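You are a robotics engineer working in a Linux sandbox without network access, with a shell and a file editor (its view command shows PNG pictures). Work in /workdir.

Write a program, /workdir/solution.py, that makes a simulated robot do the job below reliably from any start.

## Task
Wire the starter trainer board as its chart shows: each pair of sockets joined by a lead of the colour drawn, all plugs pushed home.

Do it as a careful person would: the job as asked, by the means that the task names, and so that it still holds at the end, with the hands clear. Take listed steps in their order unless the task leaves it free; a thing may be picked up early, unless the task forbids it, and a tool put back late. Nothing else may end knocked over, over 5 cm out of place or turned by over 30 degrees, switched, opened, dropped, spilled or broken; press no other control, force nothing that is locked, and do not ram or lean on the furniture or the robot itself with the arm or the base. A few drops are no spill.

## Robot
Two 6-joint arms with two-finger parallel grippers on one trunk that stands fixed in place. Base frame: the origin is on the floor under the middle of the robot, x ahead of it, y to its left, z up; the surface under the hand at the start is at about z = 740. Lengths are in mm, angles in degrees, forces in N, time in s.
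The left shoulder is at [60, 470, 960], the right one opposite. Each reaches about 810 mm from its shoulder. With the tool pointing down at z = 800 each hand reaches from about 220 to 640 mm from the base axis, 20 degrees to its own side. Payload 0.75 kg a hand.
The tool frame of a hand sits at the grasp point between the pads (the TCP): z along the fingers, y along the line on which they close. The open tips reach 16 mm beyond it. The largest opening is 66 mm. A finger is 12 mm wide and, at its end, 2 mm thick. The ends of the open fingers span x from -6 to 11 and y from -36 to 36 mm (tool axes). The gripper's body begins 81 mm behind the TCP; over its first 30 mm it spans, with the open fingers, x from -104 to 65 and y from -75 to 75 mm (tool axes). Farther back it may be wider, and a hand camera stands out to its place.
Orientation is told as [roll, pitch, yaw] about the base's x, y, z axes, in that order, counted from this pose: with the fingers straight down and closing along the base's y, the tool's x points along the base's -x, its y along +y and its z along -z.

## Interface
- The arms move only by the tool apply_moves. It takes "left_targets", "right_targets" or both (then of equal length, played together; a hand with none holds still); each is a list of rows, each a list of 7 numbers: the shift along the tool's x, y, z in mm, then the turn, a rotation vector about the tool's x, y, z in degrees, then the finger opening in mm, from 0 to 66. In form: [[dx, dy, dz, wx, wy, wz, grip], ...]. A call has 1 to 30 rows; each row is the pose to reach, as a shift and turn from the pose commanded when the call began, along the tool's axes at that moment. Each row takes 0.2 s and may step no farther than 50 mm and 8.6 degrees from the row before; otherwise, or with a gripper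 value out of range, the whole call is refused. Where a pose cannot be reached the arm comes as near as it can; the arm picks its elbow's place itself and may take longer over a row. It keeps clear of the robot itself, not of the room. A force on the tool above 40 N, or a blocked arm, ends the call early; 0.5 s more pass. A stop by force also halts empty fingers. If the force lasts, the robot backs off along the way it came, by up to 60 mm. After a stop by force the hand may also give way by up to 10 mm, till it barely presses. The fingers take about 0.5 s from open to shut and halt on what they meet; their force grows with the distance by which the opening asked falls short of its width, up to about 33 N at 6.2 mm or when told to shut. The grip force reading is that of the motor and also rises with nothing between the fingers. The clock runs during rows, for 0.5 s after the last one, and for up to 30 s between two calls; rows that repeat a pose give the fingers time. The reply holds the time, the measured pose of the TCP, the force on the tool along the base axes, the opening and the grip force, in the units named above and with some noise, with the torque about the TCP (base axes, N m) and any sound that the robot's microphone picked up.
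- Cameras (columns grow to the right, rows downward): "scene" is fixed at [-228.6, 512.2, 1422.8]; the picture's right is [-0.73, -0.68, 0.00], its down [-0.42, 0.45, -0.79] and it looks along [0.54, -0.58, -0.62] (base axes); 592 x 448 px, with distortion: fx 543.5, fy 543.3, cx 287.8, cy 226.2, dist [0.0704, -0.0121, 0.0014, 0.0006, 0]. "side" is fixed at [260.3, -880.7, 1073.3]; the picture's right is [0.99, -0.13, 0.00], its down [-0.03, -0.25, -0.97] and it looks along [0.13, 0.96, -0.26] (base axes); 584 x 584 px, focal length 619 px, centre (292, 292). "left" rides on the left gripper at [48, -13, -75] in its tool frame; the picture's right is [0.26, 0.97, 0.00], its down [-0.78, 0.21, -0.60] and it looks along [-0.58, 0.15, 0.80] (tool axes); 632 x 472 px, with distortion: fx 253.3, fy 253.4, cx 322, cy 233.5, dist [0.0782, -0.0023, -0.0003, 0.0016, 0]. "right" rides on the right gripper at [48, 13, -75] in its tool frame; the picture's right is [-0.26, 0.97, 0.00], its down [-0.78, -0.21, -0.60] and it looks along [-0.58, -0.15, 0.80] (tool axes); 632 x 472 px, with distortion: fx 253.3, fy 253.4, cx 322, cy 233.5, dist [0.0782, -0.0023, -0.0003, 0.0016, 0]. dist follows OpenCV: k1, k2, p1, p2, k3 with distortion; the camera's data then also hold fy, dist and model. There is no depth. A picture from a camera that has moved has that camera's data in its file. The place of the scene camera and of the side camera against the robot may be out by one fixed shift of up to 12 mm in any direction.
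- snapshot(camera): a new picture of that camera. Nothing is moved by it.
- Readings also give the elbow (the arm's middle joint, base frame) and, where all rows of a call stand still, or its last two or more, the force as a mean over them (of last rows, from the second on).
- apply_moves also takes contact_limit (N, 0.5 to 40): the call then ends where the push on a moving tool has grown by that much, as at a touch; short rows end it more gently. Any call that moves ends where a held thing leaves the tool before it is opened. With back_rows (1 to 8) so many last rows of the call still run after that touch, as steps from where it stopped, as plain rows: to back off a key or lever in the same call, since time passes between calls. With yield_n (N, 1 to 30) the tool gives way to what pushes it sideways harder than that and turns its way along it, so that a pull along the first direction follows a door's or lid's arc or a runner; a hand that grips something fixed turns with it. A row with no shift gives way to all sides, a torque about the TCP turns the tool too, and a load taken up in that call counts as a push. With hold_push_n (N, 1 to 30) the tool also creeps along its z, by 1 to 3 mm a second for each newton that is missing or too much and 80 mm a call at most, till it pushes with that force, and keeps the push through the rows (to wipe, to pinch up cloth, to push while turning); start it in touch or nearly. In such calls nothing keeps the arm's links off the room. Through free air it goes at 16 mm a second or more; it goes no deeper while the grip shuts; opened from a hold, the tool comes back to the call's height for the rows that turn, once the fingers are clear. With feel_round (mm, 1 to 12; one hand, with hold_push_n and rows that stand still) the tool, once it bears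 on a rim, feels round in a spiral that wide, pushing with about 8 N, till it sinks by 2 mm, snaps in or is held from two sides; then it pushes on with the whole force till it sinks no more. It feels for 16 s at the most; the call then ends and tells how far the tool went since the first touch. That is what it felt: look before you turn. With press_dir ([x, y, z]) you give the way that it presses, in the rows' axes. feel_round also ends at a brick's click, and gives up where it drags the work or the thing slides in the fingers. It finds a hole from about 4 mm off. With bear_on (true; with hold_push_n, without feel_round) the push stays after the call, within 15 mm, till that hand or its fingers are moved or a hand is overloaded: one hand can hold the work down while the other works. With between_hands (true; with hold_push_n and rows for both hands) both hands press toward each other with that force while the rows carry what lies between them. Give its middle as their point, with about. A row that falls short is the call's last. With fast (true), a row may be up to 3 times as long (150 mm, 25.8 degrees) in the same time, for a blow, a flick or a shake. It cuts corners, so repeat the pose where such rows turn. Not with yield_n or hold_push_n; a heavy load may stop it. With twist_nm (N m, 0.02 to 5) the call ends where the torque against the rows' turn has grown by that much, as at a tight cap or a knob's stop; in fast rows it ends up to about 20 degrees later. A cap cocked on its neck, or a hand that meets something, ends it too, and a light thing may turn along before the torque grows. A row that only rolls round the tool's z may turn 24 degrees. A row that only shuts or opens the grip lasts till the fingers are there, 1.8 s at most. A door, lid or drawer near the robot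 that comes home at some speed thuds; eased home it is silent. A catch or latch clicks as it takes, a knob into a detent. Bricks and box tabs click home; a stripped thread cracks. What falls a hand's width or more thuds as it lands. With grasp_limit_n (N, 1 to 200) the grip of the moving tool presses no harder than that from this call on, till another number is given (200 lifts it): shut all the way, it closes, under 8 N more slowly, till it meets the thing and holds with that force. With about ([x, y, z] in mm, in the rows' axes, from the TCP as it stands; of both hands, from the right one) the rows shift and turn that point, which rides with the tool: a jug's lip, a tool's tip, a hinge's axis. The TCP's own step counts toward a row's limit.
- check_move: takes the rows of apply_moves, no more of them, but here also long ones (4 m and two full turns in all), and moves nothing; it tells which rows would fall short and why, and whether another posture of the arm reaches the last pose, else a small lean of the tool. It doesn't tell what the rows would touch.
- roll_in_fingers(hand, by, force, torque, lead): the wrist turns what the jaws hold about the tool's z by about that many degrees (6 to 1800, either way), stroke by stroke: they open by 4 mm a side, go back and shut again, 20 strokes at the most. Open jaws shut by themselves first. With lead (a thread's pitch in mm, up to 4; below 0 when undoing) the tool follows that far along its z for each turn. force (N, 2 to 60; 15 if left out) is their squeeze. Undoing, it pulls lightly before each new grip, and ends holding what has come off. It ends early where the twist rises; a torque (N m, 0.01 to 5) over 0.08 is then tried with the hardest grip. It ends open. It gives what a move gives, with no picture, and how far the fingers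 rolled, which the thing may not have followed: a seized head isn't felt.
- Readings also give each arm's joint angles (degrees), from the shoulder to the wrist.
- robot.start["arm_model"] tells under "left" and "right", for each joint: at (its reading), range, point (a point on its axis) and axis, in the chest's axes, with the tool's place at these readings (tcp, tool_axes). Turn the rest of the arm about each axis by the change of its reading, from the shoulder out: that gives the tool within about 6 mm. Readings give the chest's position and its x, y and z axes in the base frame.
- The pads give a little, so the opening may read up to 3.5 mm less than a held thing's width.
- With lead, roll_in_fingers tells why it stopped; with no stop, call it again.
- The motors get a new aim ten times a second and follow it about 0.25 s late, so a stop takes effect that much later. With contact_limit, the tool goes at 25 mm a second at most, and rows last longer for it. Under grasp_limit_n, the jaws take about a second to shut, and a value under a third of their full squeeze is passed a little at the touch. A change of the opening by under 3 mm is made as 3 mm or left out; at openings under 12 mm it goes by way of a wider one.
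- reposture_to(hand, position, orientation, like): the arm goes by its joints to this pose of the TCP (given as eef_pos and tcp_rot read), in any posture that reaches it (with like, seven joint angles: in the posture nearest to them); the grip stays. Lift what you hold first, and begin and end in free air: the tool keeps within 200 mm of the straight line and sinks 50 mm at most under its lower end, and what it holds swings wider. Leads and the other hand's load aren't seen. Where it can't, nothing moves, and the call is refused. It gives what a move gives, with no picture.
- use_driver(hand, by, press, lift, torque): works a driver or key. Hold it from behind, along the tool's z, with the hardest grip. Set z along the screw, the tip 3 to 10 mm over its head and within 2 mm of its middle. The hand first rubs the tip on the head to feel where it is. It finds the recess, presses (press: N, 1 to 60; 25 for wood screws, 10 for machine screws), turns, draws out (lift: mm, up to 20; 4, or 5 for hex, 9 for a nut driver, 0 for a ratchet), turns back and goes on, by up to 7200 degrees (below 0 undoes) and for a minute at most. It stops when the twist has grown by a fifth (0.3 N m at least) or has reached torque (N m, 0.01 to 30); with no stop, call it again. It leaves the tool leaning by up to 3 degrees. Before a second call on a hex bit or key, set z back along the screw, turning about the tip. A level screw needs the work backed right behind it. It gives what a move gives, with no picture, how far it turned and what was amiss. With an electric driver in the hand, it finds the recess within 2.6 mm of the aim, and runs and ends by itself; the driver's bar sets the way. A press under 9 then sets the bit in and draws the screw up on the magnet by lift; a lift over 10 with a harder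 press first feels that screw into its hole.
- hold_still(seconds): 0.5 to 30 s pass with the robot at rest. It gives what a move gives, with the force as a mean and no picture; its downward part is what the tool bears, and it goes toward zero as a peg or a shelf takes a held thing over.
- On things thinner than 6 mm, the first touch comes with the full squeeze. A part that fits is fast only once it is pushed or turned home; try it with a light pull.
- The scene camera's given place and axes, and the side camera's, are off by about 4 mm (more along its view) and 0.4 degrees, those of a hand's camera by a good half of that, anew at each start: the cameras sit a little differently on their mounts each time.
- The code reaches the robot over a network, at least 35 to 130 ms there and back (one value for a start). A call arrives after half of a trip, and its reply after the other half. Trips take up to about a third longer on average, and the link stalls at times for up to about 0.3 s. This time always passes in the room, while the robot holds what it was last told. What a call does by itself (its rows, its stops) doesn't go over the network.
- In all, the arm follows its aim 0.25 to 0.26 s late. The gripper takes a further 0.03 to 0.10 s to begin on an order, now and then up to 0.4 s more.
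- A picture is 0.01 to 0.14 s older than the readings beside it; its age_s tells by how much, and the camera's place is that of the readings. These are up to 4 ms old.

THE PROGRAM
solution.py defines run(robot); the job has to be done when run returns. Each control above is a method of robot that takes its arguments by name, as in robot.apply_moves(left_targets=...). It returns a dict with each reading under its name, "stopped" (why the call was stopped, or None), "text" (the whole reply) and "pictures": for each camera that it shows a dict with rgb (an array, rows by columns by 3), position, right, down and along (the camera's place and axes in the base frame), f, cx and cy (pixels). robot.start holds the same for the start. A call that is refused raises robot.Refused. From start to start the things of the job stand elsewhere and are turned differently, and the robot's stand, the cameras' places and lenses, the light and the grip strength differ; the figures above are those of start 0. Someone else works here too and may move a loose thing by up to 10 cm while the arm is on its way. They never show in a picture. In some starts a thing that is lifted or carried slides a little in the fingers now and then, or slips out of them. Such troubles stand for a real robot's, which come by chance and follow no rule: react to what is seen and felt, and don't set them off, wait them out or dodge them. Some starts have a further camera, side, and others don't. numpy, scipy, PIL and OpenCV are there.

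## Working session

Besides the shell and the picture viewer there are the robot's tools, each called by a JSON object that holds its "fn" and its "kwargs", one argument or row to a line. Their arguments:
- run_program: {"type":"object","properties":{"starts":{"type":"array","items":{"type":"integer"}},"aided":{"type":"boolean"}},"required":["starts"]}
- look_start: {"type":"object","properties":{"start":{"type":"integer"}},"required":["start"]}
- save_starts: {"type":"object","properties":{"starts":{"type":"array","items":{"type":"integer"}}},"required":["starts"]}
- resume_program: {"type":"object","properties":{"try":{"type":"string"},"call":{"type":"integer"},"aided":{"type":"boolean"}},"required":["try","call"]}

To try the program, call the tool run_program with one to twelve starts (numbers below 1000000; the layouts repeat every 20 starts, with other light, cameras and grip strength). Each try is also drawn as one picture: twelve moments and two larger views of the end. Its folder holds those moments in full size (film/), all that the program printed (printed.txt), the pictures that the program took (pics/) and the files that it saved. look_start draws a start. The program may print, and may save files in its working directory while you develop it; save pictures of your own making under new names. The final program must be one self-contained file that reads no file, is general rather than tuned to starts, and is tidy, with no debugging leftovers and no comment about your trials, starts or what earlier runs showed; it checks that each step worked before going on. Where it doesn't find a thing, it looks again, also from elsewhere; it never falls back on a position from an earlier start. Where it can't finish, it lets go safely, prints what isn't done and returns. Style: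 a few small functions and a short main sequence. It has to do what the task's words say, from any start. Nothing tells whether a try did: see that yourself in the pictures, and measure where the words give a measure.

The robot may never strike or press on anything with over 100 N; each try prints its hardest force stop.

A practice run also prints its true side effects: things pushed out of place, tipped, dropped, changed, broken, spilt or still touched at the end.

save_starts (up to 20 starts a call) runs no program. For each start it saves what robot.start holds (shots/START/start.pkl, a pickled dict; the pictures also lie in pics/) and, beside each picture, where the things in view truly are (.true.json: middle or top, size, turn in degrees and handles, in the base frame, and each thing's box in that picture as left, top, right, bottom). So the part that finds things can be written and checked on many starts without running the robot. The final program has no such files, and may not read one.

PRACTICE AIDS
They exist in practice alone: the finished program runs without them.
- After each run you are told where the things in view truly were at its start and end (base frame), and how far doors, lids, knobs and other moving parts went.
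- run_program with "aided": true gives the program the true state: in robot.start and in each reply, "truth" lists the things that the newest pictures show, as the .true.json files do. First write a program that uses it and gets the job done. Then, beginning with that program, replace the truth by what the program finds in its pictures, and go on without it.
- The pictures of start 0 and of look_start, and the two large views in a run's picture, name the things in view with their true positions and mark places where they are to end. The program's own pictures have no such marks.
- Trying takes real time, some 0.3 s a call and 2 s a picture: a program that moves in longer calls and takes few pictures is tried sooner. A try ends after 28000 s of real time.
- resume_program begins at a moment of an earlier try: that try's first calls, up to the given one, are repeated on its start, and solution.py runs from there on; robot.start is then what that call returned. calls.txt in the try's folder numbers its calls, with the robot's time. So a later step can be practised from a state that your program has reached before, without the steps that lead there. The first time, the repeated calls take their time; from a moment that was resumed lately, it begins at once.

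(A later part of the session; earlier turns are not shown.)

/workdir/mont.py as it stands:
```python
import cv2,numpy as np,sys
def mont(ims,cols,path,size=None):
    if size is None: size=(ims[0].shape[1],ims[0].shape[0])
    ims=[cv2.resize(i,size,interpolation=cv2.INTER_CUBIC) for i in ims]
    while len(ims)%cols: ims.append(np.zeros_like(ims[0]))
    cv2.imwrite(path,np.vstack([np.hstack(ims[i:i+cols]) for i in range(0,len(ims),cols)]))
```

View /workdir/v/a.png

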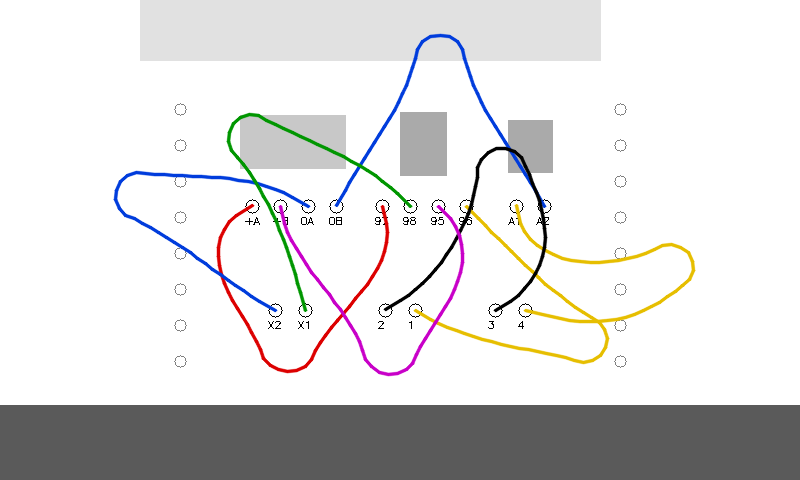

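```bash
cd /workdir; ls; ls runs src; cat build.sh; cat src/a_geom.py src/b_arm.py
```

```text
__pycache__
build.sh
lib.py
mont.py
old
pics
rod.py
runs
shots
show.py
solution.py
src
start0
t_fit.py
v
runs:
002_start0
003_start0
004_start0
005_start0
006_start0
007_start0
008_start1
009_start1
010_start2
011_start2

src:
a_geom.py
b_arm.py
c_vision.py
d_job.py
dev.py
x1.py
x2.py
#!/bin/sh
cd /workdir; cat src/[a-z]_*.py src/dev.py "$@" > solution.py; cat src/[a-z]_*.py > lib.py; echo 'def trace(*a): pass' >> lib.py; python -m py_compile solution.py
"""Wires the starter trainer board as its chart shows. Lengths are in mm, angles in degrees."""
import copy
from dataclasses import dataclass, replace

import cv2
import numpy as np
from scipy import ndimage
from scipy.optimize import least_squares
from scipy.spatial.transform import Rotation

UP = np.array([0., 0., 1.])

# The kit: the sockets about the board's middle, heights, and a plug's sizes from its top.
NAMES = '+A +B 0A 0B 97 98 95 96 A1 A2 X2 X1 2 1 3 4'.split()
LAYOUT = np.array([[52., y, 0] for y in (148, 120, 92, 64, 18, -10, -38, -66, -116, -144)]
                  + [[-52., y, 0] for y in (125, 95, 15, -15, -95, -125)])
TABLE_Z, SOCKET_Z, RACKED_TOP_Z = 740., 778., 792.
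RADIUS, HOLE, BOOT_AT, BODY, PIN = 6., 2.2, 21., 30., 16.
COLOURS = {'red': (160, 39, 34), 'yellow': (185, 152, 22), 'green': (42, 92, 54), 'blue': (50, 76, 145)}
HUE_CARE = {'red': 1.5, 'yellow': 2, 'green': .8, 'blue': .8}    # red and yellow are near to wood


class Trouble(Exception):
    """A step did not work."""


# ---------------------------------------------------------------- geometry

def turn(degrees):
    return cv2.Rodrigues(np.radians(np.asarray(degrees, float)))[0]


def turn_of(R):
    return Rotation.from_matrix(R).as_rotvec(degrees=True)


def length(v):
    return np.linalg.norm(v, axis=-1)


def unit(v):
    return v / np.maximum(length(v), 1e-9)[..., None]


def heading(azimuth):
    a = np.radians(azimuth)
    return np.stack([np.cos(a), np.sin(a), 0 * a], -1)


def azimuth_of(v):
    return np.degrees(np.arctan2(v[1], v[0]))


def angle_between(a, b):
    return np.degrees(np.arccos(np.clip(np.sum(unit(a) * unit(b), -1), -1, 1)))


def swing(a, b):
    """The least rotation that takes direction a to direction b."""
    return turn(unit(np.cross(a, b)) * angle_between(a, b))


def nearest_rotation(columns):
    U, _, V = np.linalg.svd(np.array(columns, float).T)
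    return U @ V


def between(start, end, most_shift, most_turn):
    """Poses in even steps after start, up to end."""
    (p0, R0), (p1, R1) = start, end
    w = turn_of(R1 @ R0.T)
    n = int(max(length(p1 - p0) / most_shift, length(w) / most_turn)) + 1
    return [(p0 + (p1 - p0) * k / n, turn(w * k / n) @ R0) for k in range(1, n + 1)]


def hand_axes(azimuth, lean):
    """Tool axes with the camera toward the azimuth and the hand leaning over to that side."""
    return turn([0, 0, azimuth - 180]) @ turn([0, 180 - lean, 0])


class View:
    """A picture with its camera."""

    def __init__(self, picture):
        self.rgb, self.maps, self.white = picture['rgb'], {}, np.ones(3)
        self.pos = np.array(picture['position'], float)
        self.R = nearest_rotation([picture['right'], picture['down'], picture['along']])
        f = picture['f']
        self.K = np.array([[f, 0, picture['cx']], [0, picture.get('fy', f), picture['cy']], [0, 0, 1.]])
        self.dist = np.array(picture.get('dist', np.zeros(5)), float)

    def placed(self, pos, R):
        view = copy.copy(self)
        view.pos, view.R = pos, R
        return view

    def pixels(self, points):
        q = (np.asarray(points, float) - self.pos) @ self.R
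        depth = np.maximum(q[..., 2], 1.)
        x, y = np.clip(q[..., 0] / depth, -3, 3), np.clip(q[..., 1] / depth, -3, 3)
        r = x * x + y * y
        k1, k2, p1, p2, k3 = self.dist
        gain = 1 + r * (k1 + r * (k2 + r * k3))
        x, y = x * gain + 2 * p1 * x * y + p2 * (r + 2 * x * x), y * gain + p1 * (r + 2 * y * y) + 2 * p2 * x * y
        return np.stack([self.K[0, 0] * x + self.K[0, 2], self.K[1, 1] * y + self.K[1, 2]], -1)

    def rays(self, pixels):
        flat = cv2.undistortPoints(np.array(pixels, float).reshape(-1, 1, 2), self.K, self.dist).reshape(-1, 2)
        return unit(np.c_[flat, np.ones(len(flat))] @ self.R.T)

    def on_level(self, pixels, z):
        rays = self.rays(pixels)
        return self.pos + rays * ((z - self.pos[2]) / rays[:, 2])[:, None]

    def sees(self, points, margin=8):
        uv, size = self.pixels(points), np.array(self.rgb.shape[1::-1])
        return np.all((uv > margin) & (uv < size - margin), -1) & ((points - self.pos) @ self.R[:, 2] > 20)

    def sample(self, image, points):
        uv = self.pixels(points)
        return ndimage.map_coordinates(image, [uv[..., 1], uv[..., 0]], order=1)

    def plan(self, centre, half, scale):
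        """The picture laid out on the level square about centre, with scale pixels to the mm."""
        steps = np.arange(-round(half * scale), round(half * scale) + 1) / scale
        X, Y = np.meshgrid(steps, steps, indexing='ij')
        uv = self.pixels(centre + np.stack([X, Y, 0 * X], -1)).astype(np.float32)
        return cv2.remap(self.rgb, uv[..., 0], uv[..., 1], cv2.INTER_LINEAR)


# ---------------------------------------------------------------- the arms

class Arm:
    """One arm, driven in true coordinates: it allows for its joints' offsets, sag and friction."""

    JOINTS = [0, 1, 3, 4, 5, 6]
    STIFFNESS = np.array([1.2, 4, 4, 1, 1.5, 1])    # N m a degree
    NUDGED = np.array([.5, 0, 0, 1, 1, 0])
    ERROR_SPREAD = np.r_[1, 1, 1, 2, 3, 4, 2, 2, 2, .25, .25, .25, .7, .7, .7]

    def __init__(self, robot, side):
        self.robot, self.side = robot, side
        self.sign = s = 1 if side == 'left' else -1
        model, chest = robot.start['arm_model'][side], np.array(robot.start['chest position'])
        self.q0 = np.array(model['at'])[self.JOINTS]
        self.points = np.array(model['point'])[self.JOINTS] + chest
        self.axes = unit(np.array(model['axis'])[self.JOINTS])
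        self.tcp0, self.R0 = np.array(model['tcp']) + chest, nearest_rotation(model['tool_axes'])
        self.mount_p = np.array([47.7, -12.63 * s, -74.75])
        self.mount_R = nearest_rotation([[.256 * s, .9667, 0], [-.776, .2055 * s, -.5963], [-.5765, .1527 * s, .8027]])
        self.errors = np.zeros(15)    # joint offsets, shift and turn of the camera's mount, sag
        self.lag = np.array([[-.16, -1.4, -.35, -.35, -.45, -.3], [.16, .65, .5, .35, .35, .3]])
        self.grip, self.white = 66., None
        self.bias = self.tool_under(View(robot.start['pictures'][side]))[0] - robot.start[side + '_eef_pos']
        self.aim, self.aim_known = self.read_pose(robot.start), True
        self.note(robot.start)

    def chain(self, q):
        """Place, axes and Jacobian of the tool at these joint angles."""
        R, t, axes, points = np.eye(3), np.zeros(3), [], []
        for axis, point, angle in zip(self.axes, self.points, q - self.q0):
            axes.append(R @ axis)
            points.append(R @ point + t)
            R = R @ turn(axis * angle)
            t = points[-1] - R @ point
        p, axes = R @ self.tcp0 + t, np.array(axes)
        return p, R @ self.R0, np.vstack([np.radians(np.cross(axes, p - np.array(points))).T, axes.T])

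    def true_chain(self, q):
        sag = np.zeros(6)
        sag[[1, 2, 4]] = self.errors[12:] * self.chain(q)[2][2, [1, 2, 4]] / 7
        return self.chain(q + self.errors[:6] + sag)

    @staticmethod
    def joints_for(pose, q, chain):
        for _ in range(30):
            p, R, J = chain(q)
            miss = np.r_[pose[0] - p, turn_of(pose[1] @ R.T)]
            if np.abs(miss).max() < .003:
                return q
            step = np.linalg.solve(J, miss)
            q = q + step * min(1, 15 / np.abs(step).max())
        raise Trouble('a pose is out of reach')

    @property
    def pose(self):
        return self.true_chain(self.q)[:2]

    def read_pose(self, reply):
        R = Rotation.from_euler('xyz', reply[self.side + '_tcp_rot'], degrees=True).as_matrix()
        return reply[self.side + '_eef_pos'] + self.bias, R @ hand_axes(180, 0)

    def note(self, reply):
        self.reply, self.width = reply, reply[self.side + '_width']
        rough = np.array(reply[self.side + '_joint angles'])[self.JOINTS]
        self.q = self.joints_for(self.read_pose(reply), rough, self.chain)

    def tool_under(self, view):
        R = view.R @ self.mount_R.T
        return view.pos - R @ self.mount_p, R

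    def camera(self, view):
        """The view with its camera where it truly was."""
        p, R, _ = self.true_chain(view.q)
        return view.placed(p + R @ (self.mount_p + self.errors[6:9]), R @ turn(self.errors[9:12]) @ self.mount_R)

    def look(self):
        view = View(self.robot.snapshot(camera=self.side)['pictures'][self.side])
        self.white = view.white = white_of(view) if self.white is None else self.white
        view.q = self.q = self.joints_for(self.tool_under(view), self.q, self.chain)
        return self.camera(view)

    def rows(self, poses, grip):
        p0, R0 = self.aim
        rows = [[*(R0.T @ (p - p0)), *turn_of(R0.T @ R), grip] for p, R in poses]
        return {self.side + '_targets': np.array(rows, float).tolist()}

    def play(self, aims, **options):
        """Sends aims for the joints to the motors."""
        poses = [self.aim]
        for q in aims:
            poses += between(poses[-1], self.chain(q)[:2], 48, 8.4)
        for k in range(1, len(poses), 30):
            self.note(self.robot.apply_moves(**self.rows(poses[k:k + 30], self.grip), **options))
            self.aim, self.q_aim = poses[k:k + 30][-1], aims[-1]
            if self.reply['stopped'] or 'out of reach' in self.reply['text']:
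                self.aim, self.aim_known = self.read_pose(self.reply), False
                self.q_aim = self.q
                raise Trouble(self.reply['stopped'] or 'a pose is out of reach')

    def path(self, poses, speed):
        here, path = self.pose, [self.q]
        for pose in poses:
            for step in between(here, pose, speed, 6.5):
                path.append(self.joints_for(step, path[-1], self.true_chain))
            here = pose
        return path[1:]

    def reaches(self, *poses):
        try:
            path = self.path(poses, 60)
        except Trouble:
            return False
        rows = [self.chain(q)[:2] for q in path[::-1][::len(path) // 20 + 1][::-1]]
        return 'fall short' not in self.robot.check_move(**self.rows(rows, self.grip))['text']

    def move(self, *poses, grip=None, speed=22, push=0):
        """Goes through the poses, speed mm a row, each joint led by its friction; push is a force downward."""
        self.grip = self.grip if grip is None else grip
        start, here, way, aims = self.q, self.q, np.zeros(6), []
        load = -np.degrees(self.true_chain(self.q)[2][2]) / 1000 * push / self.STIFFNESS
        for q in self.path(poses, speed):
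            moves = np.abs(q - here) > .04
            way, here = np.where(moves, np.sign(q - here), way), np.where(moves, q, here)
            aims.append(q + self.lag.mean(0) + way * (self.lag[1] - self.lag[0]) / 2 + load)
        self.play(aims + aims[-1:])
        self.way = way * (way * (self.q - start) > .25)

    def learn_friction(self):
        for j in np.nonzero(self.way)[0]:
            k = int(self.way[j] > 0)
            self.lag[k, j] += .3 * np.clip(self.q_aim[j] - self.q[j] - self.lag[k, j], -.5, .5)

    def fly(self, *poses, **options):
        """A move that ends in free air."""
        self.move(*poses, **options)
        self.learn_friction()

    def settle(self, pose, within, point=np.zeros(3), push=0):
        """Comes to the pose, then nudges the lighter joints until that point of the tool is over its place."""
        self.fly(pose, speed=8)
        goal, aim, way = pose[0] + pose[1] @ point, self.q_aim, np.zeros(6)
        for k in range(8):
            p, R, J = self.true_chain(self.q)
            miss = goal - p - R @ point
            if length(miss[:2]) < within:
                break
            levers = (J[:3] + np.radians(np.cross(J[3:].T, R @ point)).T)[:2] * self.NUDGED
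            step = self.NUDGED * (np.linalg.pinv(levers) @ miss[:2])
            edge = self.q + np.where(step > 0, self.lag[1], self.lag[0]) * .8
            ahead = np.where(step > 0, np.maximum(aim, edge), np.minimum(aim, edge))
            aim = np.where(np.abs(step) > .03, ahead + .8 * step, aim)
            self.play([aim] * 2)
        return k, -miss

    def resync(self):
        """After a stop the commanded pose is not known well; this sets it anew."""
        side = self.side
        aim = self.read_pose(self.reply)
        self.note(self.robot.reposture_to(hand=side, position=self.reply[side + '_eef_pos'], orientation=self.reply[side + '_tcp_rot']))
        self.aim, self.aim_known = aim, True

    def set_grip(self, grip):
        self.grip = grip
        self.play([self.q_aim] * 2)

    def rise(self, z, speed=10):
        p, R = self.pose
        self.move((np.r_[p[:2], max(z, p[2])], R), speed=speed)
```

```bash
cd /workdir; cat src/c_vision.py src/d_job.py src/dev.py
```

```text
# ---------------------------------------------------------------- seeing

def find_rings(view, centre, reach, scale=3, outer=7, size=9, least=.75):
    """Middles of bright rings with a dark hole on the level of centre, the best first."""
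    steps = np.arange(-round(size * scale), round(size * scale) + 1) / scale
    r = np.hypot(*np.meshgrid(steps, steps))
    ring = np.clip((outer - r) * scale + .5, 0, 1) * np.clip((r - HOLE) * scale + .5, 0, 1)
    ring = cv2.GaussianBlur(ring.astype(np.float32), (0, 0), .5 * scale)
    m = cv2.matchTemplate(view.plan(centre, reach + size, scale).max(2).astype(np.float32), ring, cv2.TM_CCOEFF_NORMED)
    peaks = (m == ndimage.maximum_filter(m, 4 * scale + 1)) & (m > least)
    i, j = np.nonzero(peaks[1:-1, 1:-1]) + np.ones((2, 1), int)
    fine = [(a - b) / np.minimum(2 * (a - 2 * m[i, j] + b), -1e-6)
            for a, b in ((m[i - 1, j], m[i + 1, j]), (m[i, j - 1], m[i, j + 1]))]
    found = np.c_[i + fine[0] - len(m) // 2, j + fine[1] - len(m) // 2, 0 * i] / scale + centre
    return found[np.argsort(-m[i, j])]


def find_tops(view, centre, reach):
    return find_rings(view, centre, reach, scale=4, outer=99, size=4, least=.8)


def match_layout(rings):
    """Which of the rings are which sockets."""
    found, model = rings[:, :2] @ [1, 1j], LAYOUT[:, :2] @ [1, 1j]
    a, b = np.triu_indices(len(found), 1)
    c, d = np.nonzero(np.abs(model[:, None] - model) > 90)
    gain = (found[a] - found[b])[:, None] / (model[c] - model[d])
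    i, j = np.nonzero(np.abs(np.abs(gain) - 1) < .15)
    if not len(i):
        return [], []
    placed = found[a[i], None] + gain[i, j, None] * (model - model[c[j], None])
    gaps = np.abs(placed[:, :, None] - found)
    best = gaps[np.clip(1 - gaps.min(2) / 10, 0, 1).sum(1).argmax()]
    sockets = np.nonzero(best.min(1) < 8)[0]
    return sockets, best.argmin(1)[sockets]


def likeness(view, colour):
    """How far each pixel shows this colour of lead, from 0 to 1, in light or shade."""
    if colour not in view.maps:
        rgb = cv2.GaussianBlur(view.rgb.astype(np.float32), (0, 0), .8) / view.white
        tint = np.array(COLOURS[colour], float)
        hue, window = unit(tint - tint.mean()), np.ones((5, 5))
        strength = np.maximum(rgb @ hue - HUE_CARE[colour] * np.abs(rgb @ np.cross(hue, unit(np.ones(3)))), 0)
        least = 7 + .75 * length(tint - tint.mean()) / tint.mean() * cv2.erode(rgb.mean(2), window)
        full = cv2.GaussianBlur(np.maximum(cv2.dilate(strength, window), least), (0, 0), 1)
        view.maps[colour] = np.minimum(strength / full, 1)
    return view.maps[colour]


def tint_about(view, top):
    ring = top + heading(np.arange(0, 360, 20)) * 3.8
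    return np.array([np.median(view.sample(view.rgb[..., k].astype(float), ring)) for k in range(3)])


def colour_name(tint):
    misses = {name: angle_between(tint, np.array(rgb)) for name, rgb in COLOURS.items()}
    name = min(misses, key=misses.get)
    return name if misses[name] < 13 else None


@dataclass(eq=False)
class Plug:
    colour: str
    top: np.ndarray
    axis: np.ndarray    # from the pin to the top
    boot: np.ndarray    # the way the cord leaves

    @property
    def tip(self):
        return self.top - self.axis * (BODY + PIN)

    def moved(self, p, R):
        return replace(self, top=p + R @ self.top, axis=R @ self.axis, boot=R @ self.boot)

    def relative(self, p, R):
        return self.moved(-R.T @ p, R.T)


def find_boot(views, plug):
    """The way in which the cord leaves the plug, and how well it is seen."""
    ways = heading(np.arange(0., 360, 3)) @ swing(UP, plug.axis).T
    sideways = np.cross(plug.axis, ways)
    along = plug.top - plug.axis * BOOT_AT + ways[:, None] * np.linspace(8, 26, 10)[:, None]
    score = 0
    for view in views:
        alike = likeness(view, plug.colour)
        flanks = sum(view.sample(alike, along + sideways[:, None] * d) for d in (-5, 5))
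        score = score + (view.sample(alike, along) - .3 * flanks).mean(1) / len(views)
    score = ndimage.gaussian_filter1d(score, 2, mode='wrap')
    return ways[score.argmax()], score.max()


def outline(tops, axes, eye):
    """Points round the bodies and top holes of plugs as seen from the eye, their outward ways and weights."""
    tops, axes = tops[:, None], axes[:, None]
    sight = unit(tops - axes * BODY / 2 - eye)
    side = unit(np.cross(axes, sight))
    across, upward = np.cross(side, axes), np.cross(sight, side)
    facing = -np.sum(axes * sight, -1, keepdims=True)
    across = across * np.sign(facing)
    arc, circle = heading(np.linspace(15, 165, 9))[..., None], heading(np.arange(0, 360, 45))[..., None]
    rim = (RADIUS - .3) * (arc[:, 0] * side + arc[:, 1] * across)
    out = unit(arc[:, 0] * side * np.abs(facing) + arc[:, 1] * upward)
    flank = tops - axes * np.linspace(2, BODY - 2, 8)[:, None]
    hole = circle[:, 0] * side + circle[:, 1] * across
    inward = -unit(circle[:, 0] * side * np.abs(facing) + circle[:, 1] * upward)
    points = [tops - axes * .3 + rim, tops - axes * (BODY - .3) - rim, flank + (RADIUS - .4) * side, flank - (RADIUS - .4) * side, tops + HOLE * hole]
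    ways = [out, -out, side + 0 * flank, -side + 0 * flank, inward]
    weights = np.ones((len(tops), 42))
    weights[:, 34:] = np.clip(3 * facing[:, 0] - .5, 0, 1)
    return np.concatenate(points, 1), np.concatenate(ways, 1), weights / 42


def fitness(views, colour, tops, axes, width):
    """How well the outlines of plugs lie on the edges of that colour, up to 1."""
    score = 0
    for view in views:
        points, ways, weights = outline(tops, axes, view.pos)
        step = ways * (width * length(points - view.pos) / view.K[0, 0])[..., None]
        alike = likeness(view, colour)
        edge = view.sample(alike, points - step) - view.sample(alike, points + step)
        score = score + (edge * weights).sum(1) / len(views)
    return score


def fit_plug(views, plug, shift, tilt, cost=lambda tops, axes: 0, rounds=14):
    """The pose near that of the plug which fits the views best, and its fitness; cost weighs against unlikely poses."""
    random = np.random.default_rng(0)
    mean = np.r_[plug.top - plug.axis * BODY / 2, plug.axis * BODY / 2]
    spread = np.diag([shift] * 3 + [np.radians(tilt) * BODY / 2] * 3)
    for width in np.geomspace(3, 1.3, rounds):
        tries = mean + random.standard_normal((400, 6)) @ spread
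        tries[0] = mean
        axes = unit(tries[:, 3:])
        tries[:, 3:] = axes * BODY / 2
        tops = tries[:, :3] + tries[:, 3:]
        best = tries[np.argsort(cost(tops, axes) - fitness(views, plug.colour, tops, axes, width))[:30]]
        spread = np.linalg.cholesky((best - mean).T @ (best - mean) / 30 + .2 * spread.T @ spread * .5 + 1e-4 * np.eye(6)).T
        mean = best[:15].mean(0)
    axis = unit(mean[3:])
    top = mean[:3] + axis * BODY / 2
    fitted = replace(plug, top=top, axis=axis, boot=swing(plug.axis, axis) @ plug.boot)
    return fitted, fitness(views, plug.colour, top[None], axis[None], 2)[0]


def white_of(view):
    rgb = view.rgb.reshape(-1, 3).astype(float)
    pale = rgb[(rgb.min(1) > .7 * rgb.max(1)) & (rgb.max(1) > 70) & (rgb.max(1) < 250)]
    return pale.mean(0) / pale.mean()


def refit_held(arm, view, held):
    """The held plug's pose in the tool's frame. One picture tells little of its distance, so that is kept."""
    p, R = arm.pose
    plug = held.moved(p, R)
    distance = length(plug.top - view.pos)

    def cost(tops, axes):
        return (((tops - p) @ R[:, 1]) ** 2 + (axes @ R[:, 1] / .03) ** 2 + ((length(tops - view.pos) - distance) / .3) ** 2) / 120
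    plug, score = fit_plug([view], plug, 2, 7, cost)
    return plug.relative(p, R), score


# ---------------------------------------------------------------- the bench

WIRING = [('yellow', '3', '2'), ('yellow', '4', 'A1'), ('yellow', '96', '1'), ('green', 'X1', '98'), ('blue', 'X2', '0A'),
          ('red', '+A', '97'), ('red', '+B', '95'), ('blue', 'A2', '0B')]
CARRY_Z = 900


class Bench:
    def __init__(self, robot):
        self.arms = [Arm(robot, 'left'), Arm(robot, 'right')]
        self.board = None    # x, y and turn
        self.sights = []
        self.tints = {}

    @property
    def sockets(self):
        return LAYOUT @ turn(UP * self.board[2]).T + [*self.board[:2], SOCKET_Z]

    def calibrate(self):
        def misses(x):
            self.board, self.arms[0].errors, self.arms[1].errors = x[:3], x[3:18], x[18:]
            sockets = self.sockets
            seen = [(arm.camera(view).pixels(sockets[i]) - uv).ravel() for arm, view, i, uv in self.sights]
            return np.concatenate(seen + [arm.errors / arm.ERROR_SPREAD / 4 for arm in self.arms])
        start = np.concatenate([self.board] + [arm.errors for arm in self.arms])
        fit = least_squares(misses, start, loss='soft_l1', f_scale=.5, max_nfev=12)
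        misses(fit.x)
        trace('cal', self.board, self.arms[0].errors, self.arms[1].errors, np.percentile(np.abs(fit.fun), [50, 90]))

    def find_board(self, arm, view):
        rings = find_rings(view, np.array([330, 0, SOCKET_Z]), 230, 2)
        i, j = match_layout(rings)
        trace('match', len(rings), len(i))
        if len(i) >= 9:
            if self.board is None:
                gain, middle = np.polyfit(LAYOUT[i, :2] @ [1, 1j], rings[j, :2] @ [1, 1j], 1)
                self.board = np.array([middle.real, middle.imag, np.angle(gain, deg=True)])
            self.sights.append((arm, view, i, view.pixels(rings[j])))
            self.calibrate()
        return len(i) >= 9

    def sight(self, arm, view):
        seen = {}
        for i, socket in enumerate(self.sockets):
            if view.sees(socket) and length(socket - view.pos) < 330:
                for ring in find_rings(view, socket, 6)[:1]:
                    seen[i] = view.pixels(ring)
        trace('sight', list(seen))
        if len(seen) >= 3:
            self.sights.append((arm, view, list(seen), np.array(list(seen.values()))))
            self.calibrate()

    def survey(self, arm):
        views = []
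        for p, azimuth, lean in [([330, 40, 990], 180, -15), ([300, 60, 920], 180, 15), ([340, 90, 910], 235, 0),
                                 ([300, 100, 930], 135, -5), ([290, 170, 900], 100, 15), ([380, 20, 880], 120, 15),
                                 ([350, 210, 900], 60, 15), ([330, 220, 960], 100, -15)]:
            arm.fly((np.array(p) * [1, arm.sign, 1], hand_axes(azimuth * arm.sign, lean)))
            views.append(arm.look())
            if len(views) > 2 or not self.find_board(arm, views[-1]):
                self.sight(arm, views[-1])
        return [arm.camera(view) for view in views]

    def find_racked(self, arm, views):
        found = []
        for view in views:
            for top in find_tops(view, np.array([345, 220 * arm.sign, RACKED_TOP_Z]), 150):
                tint = tint_about(view, top)
                if colour_name(tint) and abs(top[1]) > 190:
                    found.append((length(top - view.pos), top, tint))
        plugs = []
        for _, top, tint in sorted(found, key=lambda f: f[0]):
            if all(length(top - plug.top) > 15 for plug in plugs):
                plugs.append(Plug(colour_name(tint), top, UP, heading(90 * arm.sign)))
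                self.tints.setdefault((arm.side, colour_name(tint)), tint)
        plugs.sort(key=lambda plug: plug.top[0])
        trace('racked', [(p.colour, p.top) for p in plugs], self.tints)
        return [plugs[k:k + 2] for k in range(0, len(plugs), 2)]


def park(arm):
    arm.rise(CARRY_Z, 22)
    arm.fly((np.array([300, 330 * arm.sign, 1000.]), hand_axes(150 * arm.sign, 0)))


def take(bench, arm, plug, socket):
    s = arm.sign
    tint = bench.tints[arm.side, plug.colour]
    R = hand_axes(120 * s, -10)
    arm.fly((plug.top * [1, 1, 0] + UP * CARRY_Z - heading(120 * s) * 25, R), grip=40)
    above = arm.look()
    tops = find_tops(above, plug.top, 12)
    if not len(tops):
        raise Trouble('no plug')
    plug.top = tops[0]
    plug.boot, score = find_boot([above], plug)
    trace('above', plug.top, azimuth_of(plug.boot), score)
    for offset in (60, 75, 45, 90, 30, -45, -60):
        R = hand_axes(azimuth_of(plug.boot) - offset * s, 15)
        R_in = hand_axes(180 - offset * s, 15)
        poses = [(plug.top + UP * h, R) for h in (100, 30, 0)]
        if arm.reaches(*poses, poses[0], (socket + UP * 120, R_in), (socket + UP * 28, R_in)):
            break
    else:
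        raise Trouble('no grasp')
    arm.fly(*poses[:2], grip=24)
    view = arm.look()
    tops = find_tops(view, plug.top, 5)
    trace('pre', offset, tops[:1] - plug.top, azimuth_of(find_boot([above, view], plug)[0]))
    if len(tops):
        plug.top = tops[0]
    trace('settled', arm.settle((plug.top, R), 1))
    arm.set_grip(0)
    view = arm.look()
    trace('closed', arm.width, arm.pose[0] - plug.top, find_tops(view, plug.top, 5)[:1] - plug.top)
    if arm.width < 8:
        raise Trouble('missed')
    held = plug.relative(*arm.pose)
    arm.rise(plug.top[2] + 30, 6)
    arm.rise(CARRY_Z, 22)
    return held, R_in


def plug_in(bench, arm, held, R, socket):
    R = swing(R @ held.axis, UP) @ R
    at = socket - R @ held.tip
    arm.fly((at * [1, 1, 0] + UP * CARRY_Z, R), (at + UP * 15, R))
    view = arm.look()
    rings = find_rings(view, socket, 5, least=.6)
    trace('hover', arm.width, rings[:1] - socket)
    if len(rings):
        at = rings[0] - R @ held.tip
    trace('near', arm.settle((at + UP * 3, R), .6, held.tip))
    arm.look()
    arm.move((at - UP * 4, R), speed=4)
    snap = False
    for push in (4, 8, 12, 16, 20, 24, 28, 32):
        z = arm.pose[0][2] - at[2]
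        arm.move((at + UP * (z - 1.5), R), speed=5, push=push)
        z = arm.pose[0][2] - at[2]
        trace('push', push, arm.pose[0] - at, arm.reply[arm.side + '_force'])
        snap = 'snap' in arm.reply['text']
        if snap or z > -3:
            break
    arm.move(arm.pose)
    arm.look()
    trace('SNAP' if snap else 'NO SNAP', arm.pose[0] - at)
    arm.set_grip(22)
    arm.rise(socket[2] + 65)
    view = arm.look()
    trace('seated', find_tops(view, socket + UP * BODY, 8)[:1] - socket)
    arm.rise(CARRY_Z, 22)


def run(robot):
    bench = Bench(robot)
    left, right = bench.arms
    leads = []
    park(left)
    for arm in (right, left):
        leads += [(arm, lead) for lead in bench.find_racked(arm, bench.survey(arm))]
        park(arm)
    last = None
    for colour, outer, inner in WIRING:
        ends = [bench.sockets[NAMES.index(name)] for name in (outer, inner)]
        arm, lead = min((l for l in leads if l[1][0].colour == colour),
                        key=lambda l: (np.sign(ends[0][1]) != l[0].sign, l[1][0].top[0]))
        leads.remove((arm, lead))
        if last not in (None, arm):
            park(last)
        last = arm
        for plug, socket, name in zip(lead[::-1], ends, (outer, inner)):
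            trace('====', name, arm.side, colour)
            try:
                plug_in(bench, arm, *take(bench, arm, plug, socket), socket)
            except Trouble as trouble:
                trace('TROUBLE', trouble)
                arm.look()
                arm.move(arm.pose, grip=24)
                arm.rise(CARRY_Z)
        robot.snapshot(camera='scene')
    park(last)

# ======== development only
import pickle, sys, time
np.set_printoptions(precision=2, suppress=True, linewidth=250)
LOG = []
class Spy:
    def __init__(self, robot):
        self.__dict__.update(robot=robot, n=0, t=0., start=robot.start, Refused=robot.Refused)
    def __getattr__(self, name):
        f = getattr(self.robot, name)
        def call(**k):
            r = f(**k)
            self.n += 1
            self.t = r.get('time_s', self.t)
            extra = [l for l in r['text'].split('\n') if not l.startswith(('left_', 'right_', 'chest', 'time')) and "joints allow" not in l and "stops so far" not in l]
            if name not in ('snapshot', 'check_move') and extra and extra != ['heard: snap']:
                trace('!!', name, extra)
            if name == 'check_move' and 'fall short' in r['text']:
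                trace('check', r['text'][:160])
            return r
        return call
SPY = None
def trace(*a):
    print(f'[{SPY.n} {SPY.t:.0f}s]', *a, flush=True)
    LOG.append(dict(kind='trace', n=SPY.n, args=[x for x in a if isinstance(x, (str, float, int, np.ndarray))]))
_look, _play, _run = Arm.look, Arm.play, run
def look(self):
    v = _look(self)
    LOG.append(dict(kind='view', n=SPY.n, t=SPY.t, tag=sys._getframe(1).f_code.co_name, side=self.side, pose=self.pose, width=self.width,
                    view={k: getattr(v, k) for k in ('pos', 'R', 'K', 'dist', 'q')}, errors=self.errors.copy()))
    return v
def play(self, aims, **k):
    q0 = self.q
    try:
        _play(self, aims, **k)
    finally:
        LOG.append(dict(kind='move', n=SPY.n, side=self.side, aims=np.array(aims), q0=q0, q=self.q, pose=self.pose, force=self.reply[self.side + '_force'], width=self.width, tag=sys._getframe(2).f_code.co_name))
Arm.look, Arm.play = look, play
def run(robot):
    global SPY
    SPY = Spy(robot)
    t0 = time.time()
    try:
        _run(SPY)
    finally:
        trace('real time', time.time() - t0)
        pickle.dump(LOG, open('log.pkl', 'wb'))
```

```bash
cd /workdir; cat src/x2.py show.py rod.py
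```

```text
def _run(robot):
    bench = Bench(robot)
    left, arm = bench.arms
    park(left)
    leads = bench.find_racked(arm, bench.survey(arm))
    socket = bench.sockets[NAMES.index('4')]
    held, R = take(bench, arm, leads[1][0], socket)
    R = hand_axes(-60, 15)
    at = socket - R @ held.tip
    arm.fly((at * [1, 1, 0] + UP * CARRY_Z, R), (at + UP * 15, R))
    view = arm.look()
    held2, score = refit_held(arm, view, held)
    trace('held', held.top, held.tip, held2.top, held2.tip, score)
    held = held2
    socket = find_rings(view, socket, 5, least=.6)[0]
    def tip():
        return held.moved(*arm.pose).tip - socket
    random = np.random.default_rng(1)
    for trial in range(26):
        off = heading(random.uniform(0, 360)) * [0, 1, 1.5, 2, 2.5][trial % 5]
        at = socket - R @ held.tip + off
        k, miss = arm.settle((at + UP * 3, R), .6, held.tip)
        t0 = tip()
        arm.move((at - UP * 2, R), speed=4); t1 = tip()
        arm.move((at - UP * 3, R), push=8); t2 = tip()
        t3 = t2
        if t2[2] > -4:
            arm.move((at - UP * 3, R), push=14); t3 = tip()
        trace('hop', k, 'off', off[:2], 'near', t0, 'touch', t1, 'r %.1f' % length(t1[:2]), 'p8', t2, 'p14', t3)
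        arm.move((at - off + UP * 10, R), speed=6)
        if trial % 5 == 4:
            h, score = refit_held(arm, arm.look(), held); trace('refit', h.top, h.tip, score); held = h
    for trial in range(5):
        off = heading(random.uniform(0, 360)) * 3
        at = socket - R @ held.tip + off
        arm.settle((at + UP * 2, R), 1, held.tip)
        t0 = tip()
        try:
            arm.play([arm.q_aim] * 2, hold_push_n=8, feel_round=4, press_dir=(arm.aim[1].T @ -UP).tolist())
        except Trouble as e:
            trace(e)
        trace('feel', t0, tip())
        arm.aim = arm.read_pose(arm.reply)
        arm.move((at - off + UP * 20, R), speed=6)
        trace('up', tip())
        arm.resync()
        arm.fly((at - off + UP * 12, R), speed=6)
        h, score = refit_held(arm, arm.look(), held); trace('resynced', tip(), 'refit', h.top, h.tip, score); held = h
import pickle,sys,glob,json,numpy as np,cv2
from mont import mont
import lib
from lib import *
np.set_printoptions(precision=2, suppress=True, linewidth=200)
def folder(r): return sorted(glob.glob(f'/workdir/runs/{int(r):03d}_*'))[0]
def load(r):
    d=folder(r); L=pickle.load(open(d+'/log.pkl','rb'))
    F=sorted((f for f in glob.glob(d+'/pics/*.png') if f.endswith(('left.png','right.png')) and int(f.split('/')[-1].split('_')[0])>0),key=lambda f:int(f.split('/')[-1].split('_')[0]))
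    V=[e for e in L if e['kind']=='view']
    if len(F)!=len(V): print('pictures',len(F),'views',len(V))
    for e,f in zip(V[::-1],F[::-1]): e['file']=f
    return L
def view_of(e):
    v=View.__new__(View); v.__dict__.update(e['view']); v.maps={}; v.white=np.ones(3)
    v.rgb=cv2.imread(e['file'])[:,:,::-1].copy(); return v
def views(L,tags=None): return [e for e in L if e['kind']=='view' and (tags is None or e['tag'] in tags)]
def sheet(V,path='v/a.png',cols=3,crop=None,k=1):
    ims=[]
    for e in V:
        i=view_of(e).rgb[:,:,::-1]
        if crop: i=i[crop[1]:crop[3],crop[0]:crop[2]]
        i=cv2.resize(i,None,fx=k,fy=k,interpolation=cv2.INTER_CUBIC if k>1 else cv2.INTER_AREA); cv2.putText(i,f"{e['n']} {e['tag']}",(5,15),0,.5,(0,255,255),1); ims.append(i)
    mont(ims,cols,path)
def pics(r,ns,path='v/a.png',cols=3,size=(632,472)):
    ims=[]
    for n in ns:
        for f in (sorted(glob.glob(f"{folder(r)}/pics/{n:03d}_*.png")) if isinstance(n,int) else sorted(glob.glob(f"{folder(r)}/pics/*_{n}.png"))):
            i=cv2.resize(cv2.imread(f),size,interpolation=cv2.INTER_AREA); cv2.putText(i,f.split('/')[-1][:-4],(5,15),0,.5,(0,255,255),1); ims.append(i)
    mont(ims,cols,path)

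def at(L,ns): return [e for n in ns for e in L if e['kind']=='view' and e['n']==n]
def hand_crops(W,path='v/a.png',cols=8,k=2.3):
    ims=[]
    for e in W:
        v=view_of(e); i=v.rgb[:,:,::-1]; x,y=v.pixels(e['pose'][0]).astype(int)
        i=cv2.resize(i[y-100:y+40,x-50:x+50],None,fx=k,fy=k,interpolation=cv2.INTER_CUBIC); cv2.putText(i,str(e['n']),(5,15),0,.5,(0,255,255),1); ims.append(i)
    mont(ims,cols,path)
def whites(L):
    return {s: white_of(view_of(next(e for e in L if e['kind']=='view' and e['side']==s))) for s in {e['side'] for e in L if e['kind']=='view'}}
def draw(v,plugs,centre,half=(50,70),k=3,colour=None,text=''):
    x,y=v.pixels(centre).astype(int); x0,y0=x-half[0],y-half[1]
    src=v.rgb[:,:,::-1] if colour is None else cv2.cvtColor((likeness(v,colour)*255).astype(np.uint8),cv2.COLOR_GRAY2BGR)
    im=cv2.warpAffine(np.ascontiguousarray(src),np.array([[k,0,-k*x0],[0,k,-k*y0]],float),(int(2*half[0]*k),int(2*half[1]*k)),flags=cv2.INTER_CUBIC)
    if colour is None: im=np.clip(im*1.4,0,255).astype(np.uint8)
    for p,c in zip(plugs,[(255,0,255),(0,255,0),(255,255,0)]*9):
        pts=outline(p.top[None],p.axis[None],v.pos)[0][0]
        side=unit(np.cross(p.axis,p.top-v.pos))
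        pts=np.vstack([pts,p.tip]+[p.tip+p.axis*h+side*d for h in (3,7,11) for d in (-2,2)]+[p.top-p.axis*BOOT_AT+p.boot*r for r in (10,14,18)])
        for u in (v.pixels(pts)-[x0,y0])*k: cv2.circle(im,tuple(int(a) for a in u),1,c,-1)
    cv2.putText(im,text,(3,13),0,.45,(0,255,255),1)
    return im
import numpy as np, cv2
from lib import LAYOUT, NAMES
S={n:complex(322+p[0],p[1]) for n,p in zip(NAMES,LAYOUT)}
N=40; LEN=375.; BOOT=18; ds=LEN/N
def rest(sign):
    s=(np.arange(N+1))*ds; k=(np.abs(s-LEN/2)<30).astype(float); return -sign*np.pi*k/k.sum()   # from near plug A to far plug B
def shape(a,aza,b,azb,sign,free_b=False):
    """sign +1 left rack; azimuths unwound from 90*sign"""
    k0=rest(sign); t0=np.radians(aza); t1=np.radians(azb)+k0.sum()
    th=t0+np.cumsum(k0+(t1-t0-k0.sum())/(N+1))[:-1]; th=np.r_[th,t1]
    D=np.eye(N+1)-np.eye(N+1,k=-1); c=k0.copy(); c[0]+=t0
    w=np.r_[np.full(N,ds),BOOT]
    for it in range(60):
        end=a+BOOT*np.exp(1j*t0)+(w*np.exp(1j*th)).sum()-b
        J=1j*w*np.exp(1j*th); g=min(.0005*1.25**it,.3)
        rows=[D,g*J.real[None],g*J.imag[None]]; r=[D@th-c,[g*end.real],[g*end.imag]]
        if not free_b: rows.append(np.eye(N+1)[-1:]*30); r.append([30*(th[-1]-t1)])
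        step=np.linalg.lstsq(np.vstack(rows),-np.concatenate(r),rcond=None)[0]
        th+=step*min(.6,.3/np.abs(step).max())
    P=a+np.r_[0,BOOT*np.exp(1j*t0)+np.r_[0,np.cumsum(w*np.exp(1j*th))]]
    return P,((D@th-c)**2).sum()*N,np.degrees(th[-1]-k0.sum())
def canvas():
    im=np.full((480,800,3),255,np.uint8)
    for x0,x1,y0,y1,c in [(100,175,-400,400,90),(412,465,55,160,200),(405,468,-46,0,170),(408,460,-152,-108,170),(520,580,-200,260,225)]:
        cv2.rectangle(im,px(complex(x0,y0)),px(complex(x1,y1)),(c,c,c),-1)
    for n,z in S.items(): cv2.circle(im,px(z),7,(0,0,0),1); cv2.putText(im,n,(px(z)[0]-8,px(z)[1]+18),0,.35,(0,0,0))
    for s in (1,-1):
        for i in range(8): cv2.circle(im,px(complex(219+36*i,220*s)),6,(128,128,128),1)
    return im
def px(z): return (int(400-z.imag),int(580-z.real))
def line(im,P,c,t=2): cv2.polylines(im,[np.array([px(z) for z in P])],False,c,t,cv2.LINE_AA)
C={'r':(0,0,220),'y':(0,190,230),'g':(0,150,0),'b':(220,60,0),'m':(200,0,200),'k':(0,0,0)}
```

View /workdir/start0/pics/000_scene.png

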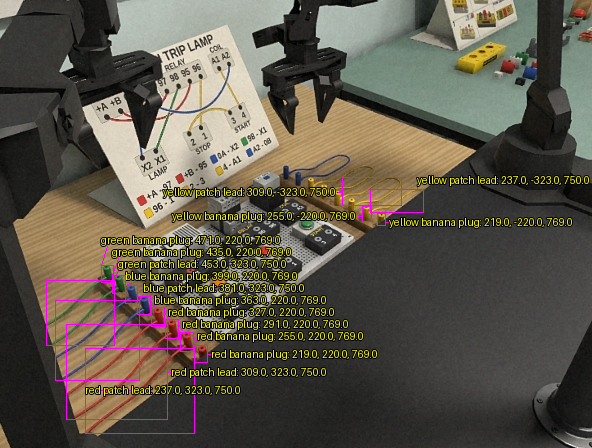

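```bash
cd /workdir; ls v runs/008_start1 runs/008_start1/film; cat shots/0/pics/000_scene.true.json 2>/dev/null | head -c 5000; ls shots/0 shots/0/pics
```

```text
runs/008_start1:
calls.txt
film
film.png
log.pkl
pics
printed.txt
solution.py

runs/008_start1/film:
00_0s.png
01_36s.png
02_60s.png
03_97s.png
04_131s.png
05_182s.png
06_217s.png
07_303s.png
08_392s.png
09_505s.png
10_538s.png
11_585s.png

v:
a.png
b.png
left.png
right.png
sc0.png
sc12.png
sc18.png
sc6.png
{"time_s": 0.0, "things": [{"name": "red patch lead", "centre": [237.0, 323.0, 750.0], "corners": [[255.0, 232.0, 771.0], [253.0, 404.0, 742.0], [222.0, 404.0, 742.0], [219.0, 232.0, 771.0]], "top_z": 771.0, "box": [85, 348, 194, 433]}, {"name": "red banana plug", "centre": [219.0, 220.0, 769.0], "size": [12.0, 12.0, 46.0], "yaw": 180.0, "tilt": 0, "foot_top_z": [746.0, 792.0], "box": [194, 345, 207, 362]}, {"name": "red banana plug", "centre": [255.0, 220.0, 769.0], "size": [12.0, 12.0, 46.0], "yaw": 180.0, "tilt": 0, "foot_top_z": [746.0, 792.0], "box": [180, 332, 193, 351]}, {"name": "red patch lead", "centre": [309.0, 323.0, 750.0], "corners": [[327.0, 232.0, 771.0], [325.0, 404.0, 742.0], [294.0, 404.0, 742.0], [291.0, 232.0, 771.0]], "top_z": 771.0, "box": [66, 324, 167, 419]}, {"name": "red banana plug", "centre": [291.0, 220.0, 769.0], "size": [12.0, 12.0, 46.0], "yaw": 180.0, "tilt": 0, "foot_top_z": [746.0, 792.0], "box": [165, 319, 178, 338]}, {"name": "red banana plug", "centre": [327.0, 220.0, 769.0], "size": [12.0, 12.0, 46.0], "yaw": 180.0, "tilt": 0, "foot_top_z": [746.0, 792.0], "box": [151, 307, 164, 326]}, {"name": "blue patch lead", "centre": [381.0, 323.0, 750.0], "corners": [[399.0, 232.0, 771.0], [397.0, 404.0, 742.0], [366.0, 404.0, 742.0], [363.0, 232.0, 771.0]], "top_z": 771.0, "box":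 [55, 300, 139, 380]}, {"name": "blue banana plug", "centre": [363.0, 220.0, 769.0], "size": [12.0, 12.0, 46.0], "yaw": 180.0, "tilt": 0, "foot_top_z": [746.0, 792.0], "box": [137, 296, 150, 314]}, {"name": "blue banana plug", "centre": [399.0, 220.0, 769.0], "size": [12.0, 12.0, 46.0], "yaw": 180.0, "tilt": 0, "foot_top_z": [746.0, 792.0], "box": [125, 285, 137, 303]}, {"name": "green patch lead", "centre": [453.0, 323.0, 750.0], "corners": [[471.0, 232.0, 771.0], [469.0, 404.0, 742.0], [438.0, 404.0, 742.0], [435.0, 232.0, 771.0]], "top_z": 771.0, "box": [46, 280, 114, 345]}, {"name": "green banana plug", "centre": [435.0, 220.0, 769.0], "size": [12.0, 12.0, 46.0], "yaw": 180.0, "tilt": 0, "foot_top_z": [746.0, 792.0], "box": [112, 275, 125, 293]}, {"name": "green banana plug", "centre": [471.0, 220.0, 769.0], "size": [12.0, 12.0, 46.0], "yaw": 180.0, "tilt": 0, "foot_top_z": [746.0, 792.0], "box": [101, 265, 113, 282]}, {"name": "yellow patch lead", "centre": [237.0, -323.0, 750.0], "corners": [[252.0, -404.0, 742.0], [255.0, -232.0, 771.0], [219.0, -232.0, 771.0], [221.0, -404.0, 742.0]], "top_z": 771.0, "box": [370, 189, 423, 212]}, {"name": "yellow banana plug", "centre": [219.0, -220.0, 769.0], "size": [12.0, 12.0, 46.0], "yaw": 0.0, "tilt": 0, "foot_top_z": [746.0, 792.0], "box": [377, 213, 385, 225]}, {"name": "yellow banana plug", "centre": [255.0, -220.0, 769.0], "size": [12.0, 12.0, 46.0], "yaw": 0.0, "tilt": 0, "foot_top_z": [746.0, 792.0], "box": [362, 206, 371, 221]}, {"name": "yellow patch lead", "centre": [309.0, -323.0, 750.0], "corners": [[324.0, -404.0, 742.0], [327.0, -232.0, 771.0], [291.0, -232.0, 771.0], [293.0, -404.0, 742.0]], "top_z": 771.0, "box": [342, 177, 401, 205]}]}shots/0:
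pics
start.pkl

shots/0/pics:
000_left.json
000_left.png
000_left.true.json
000_right.json
000_right.png
000_right.true.json
000_scene.json
000_scene.png
000_scene.true.json
000_side.json
000_side.png
000_side.true.json
```

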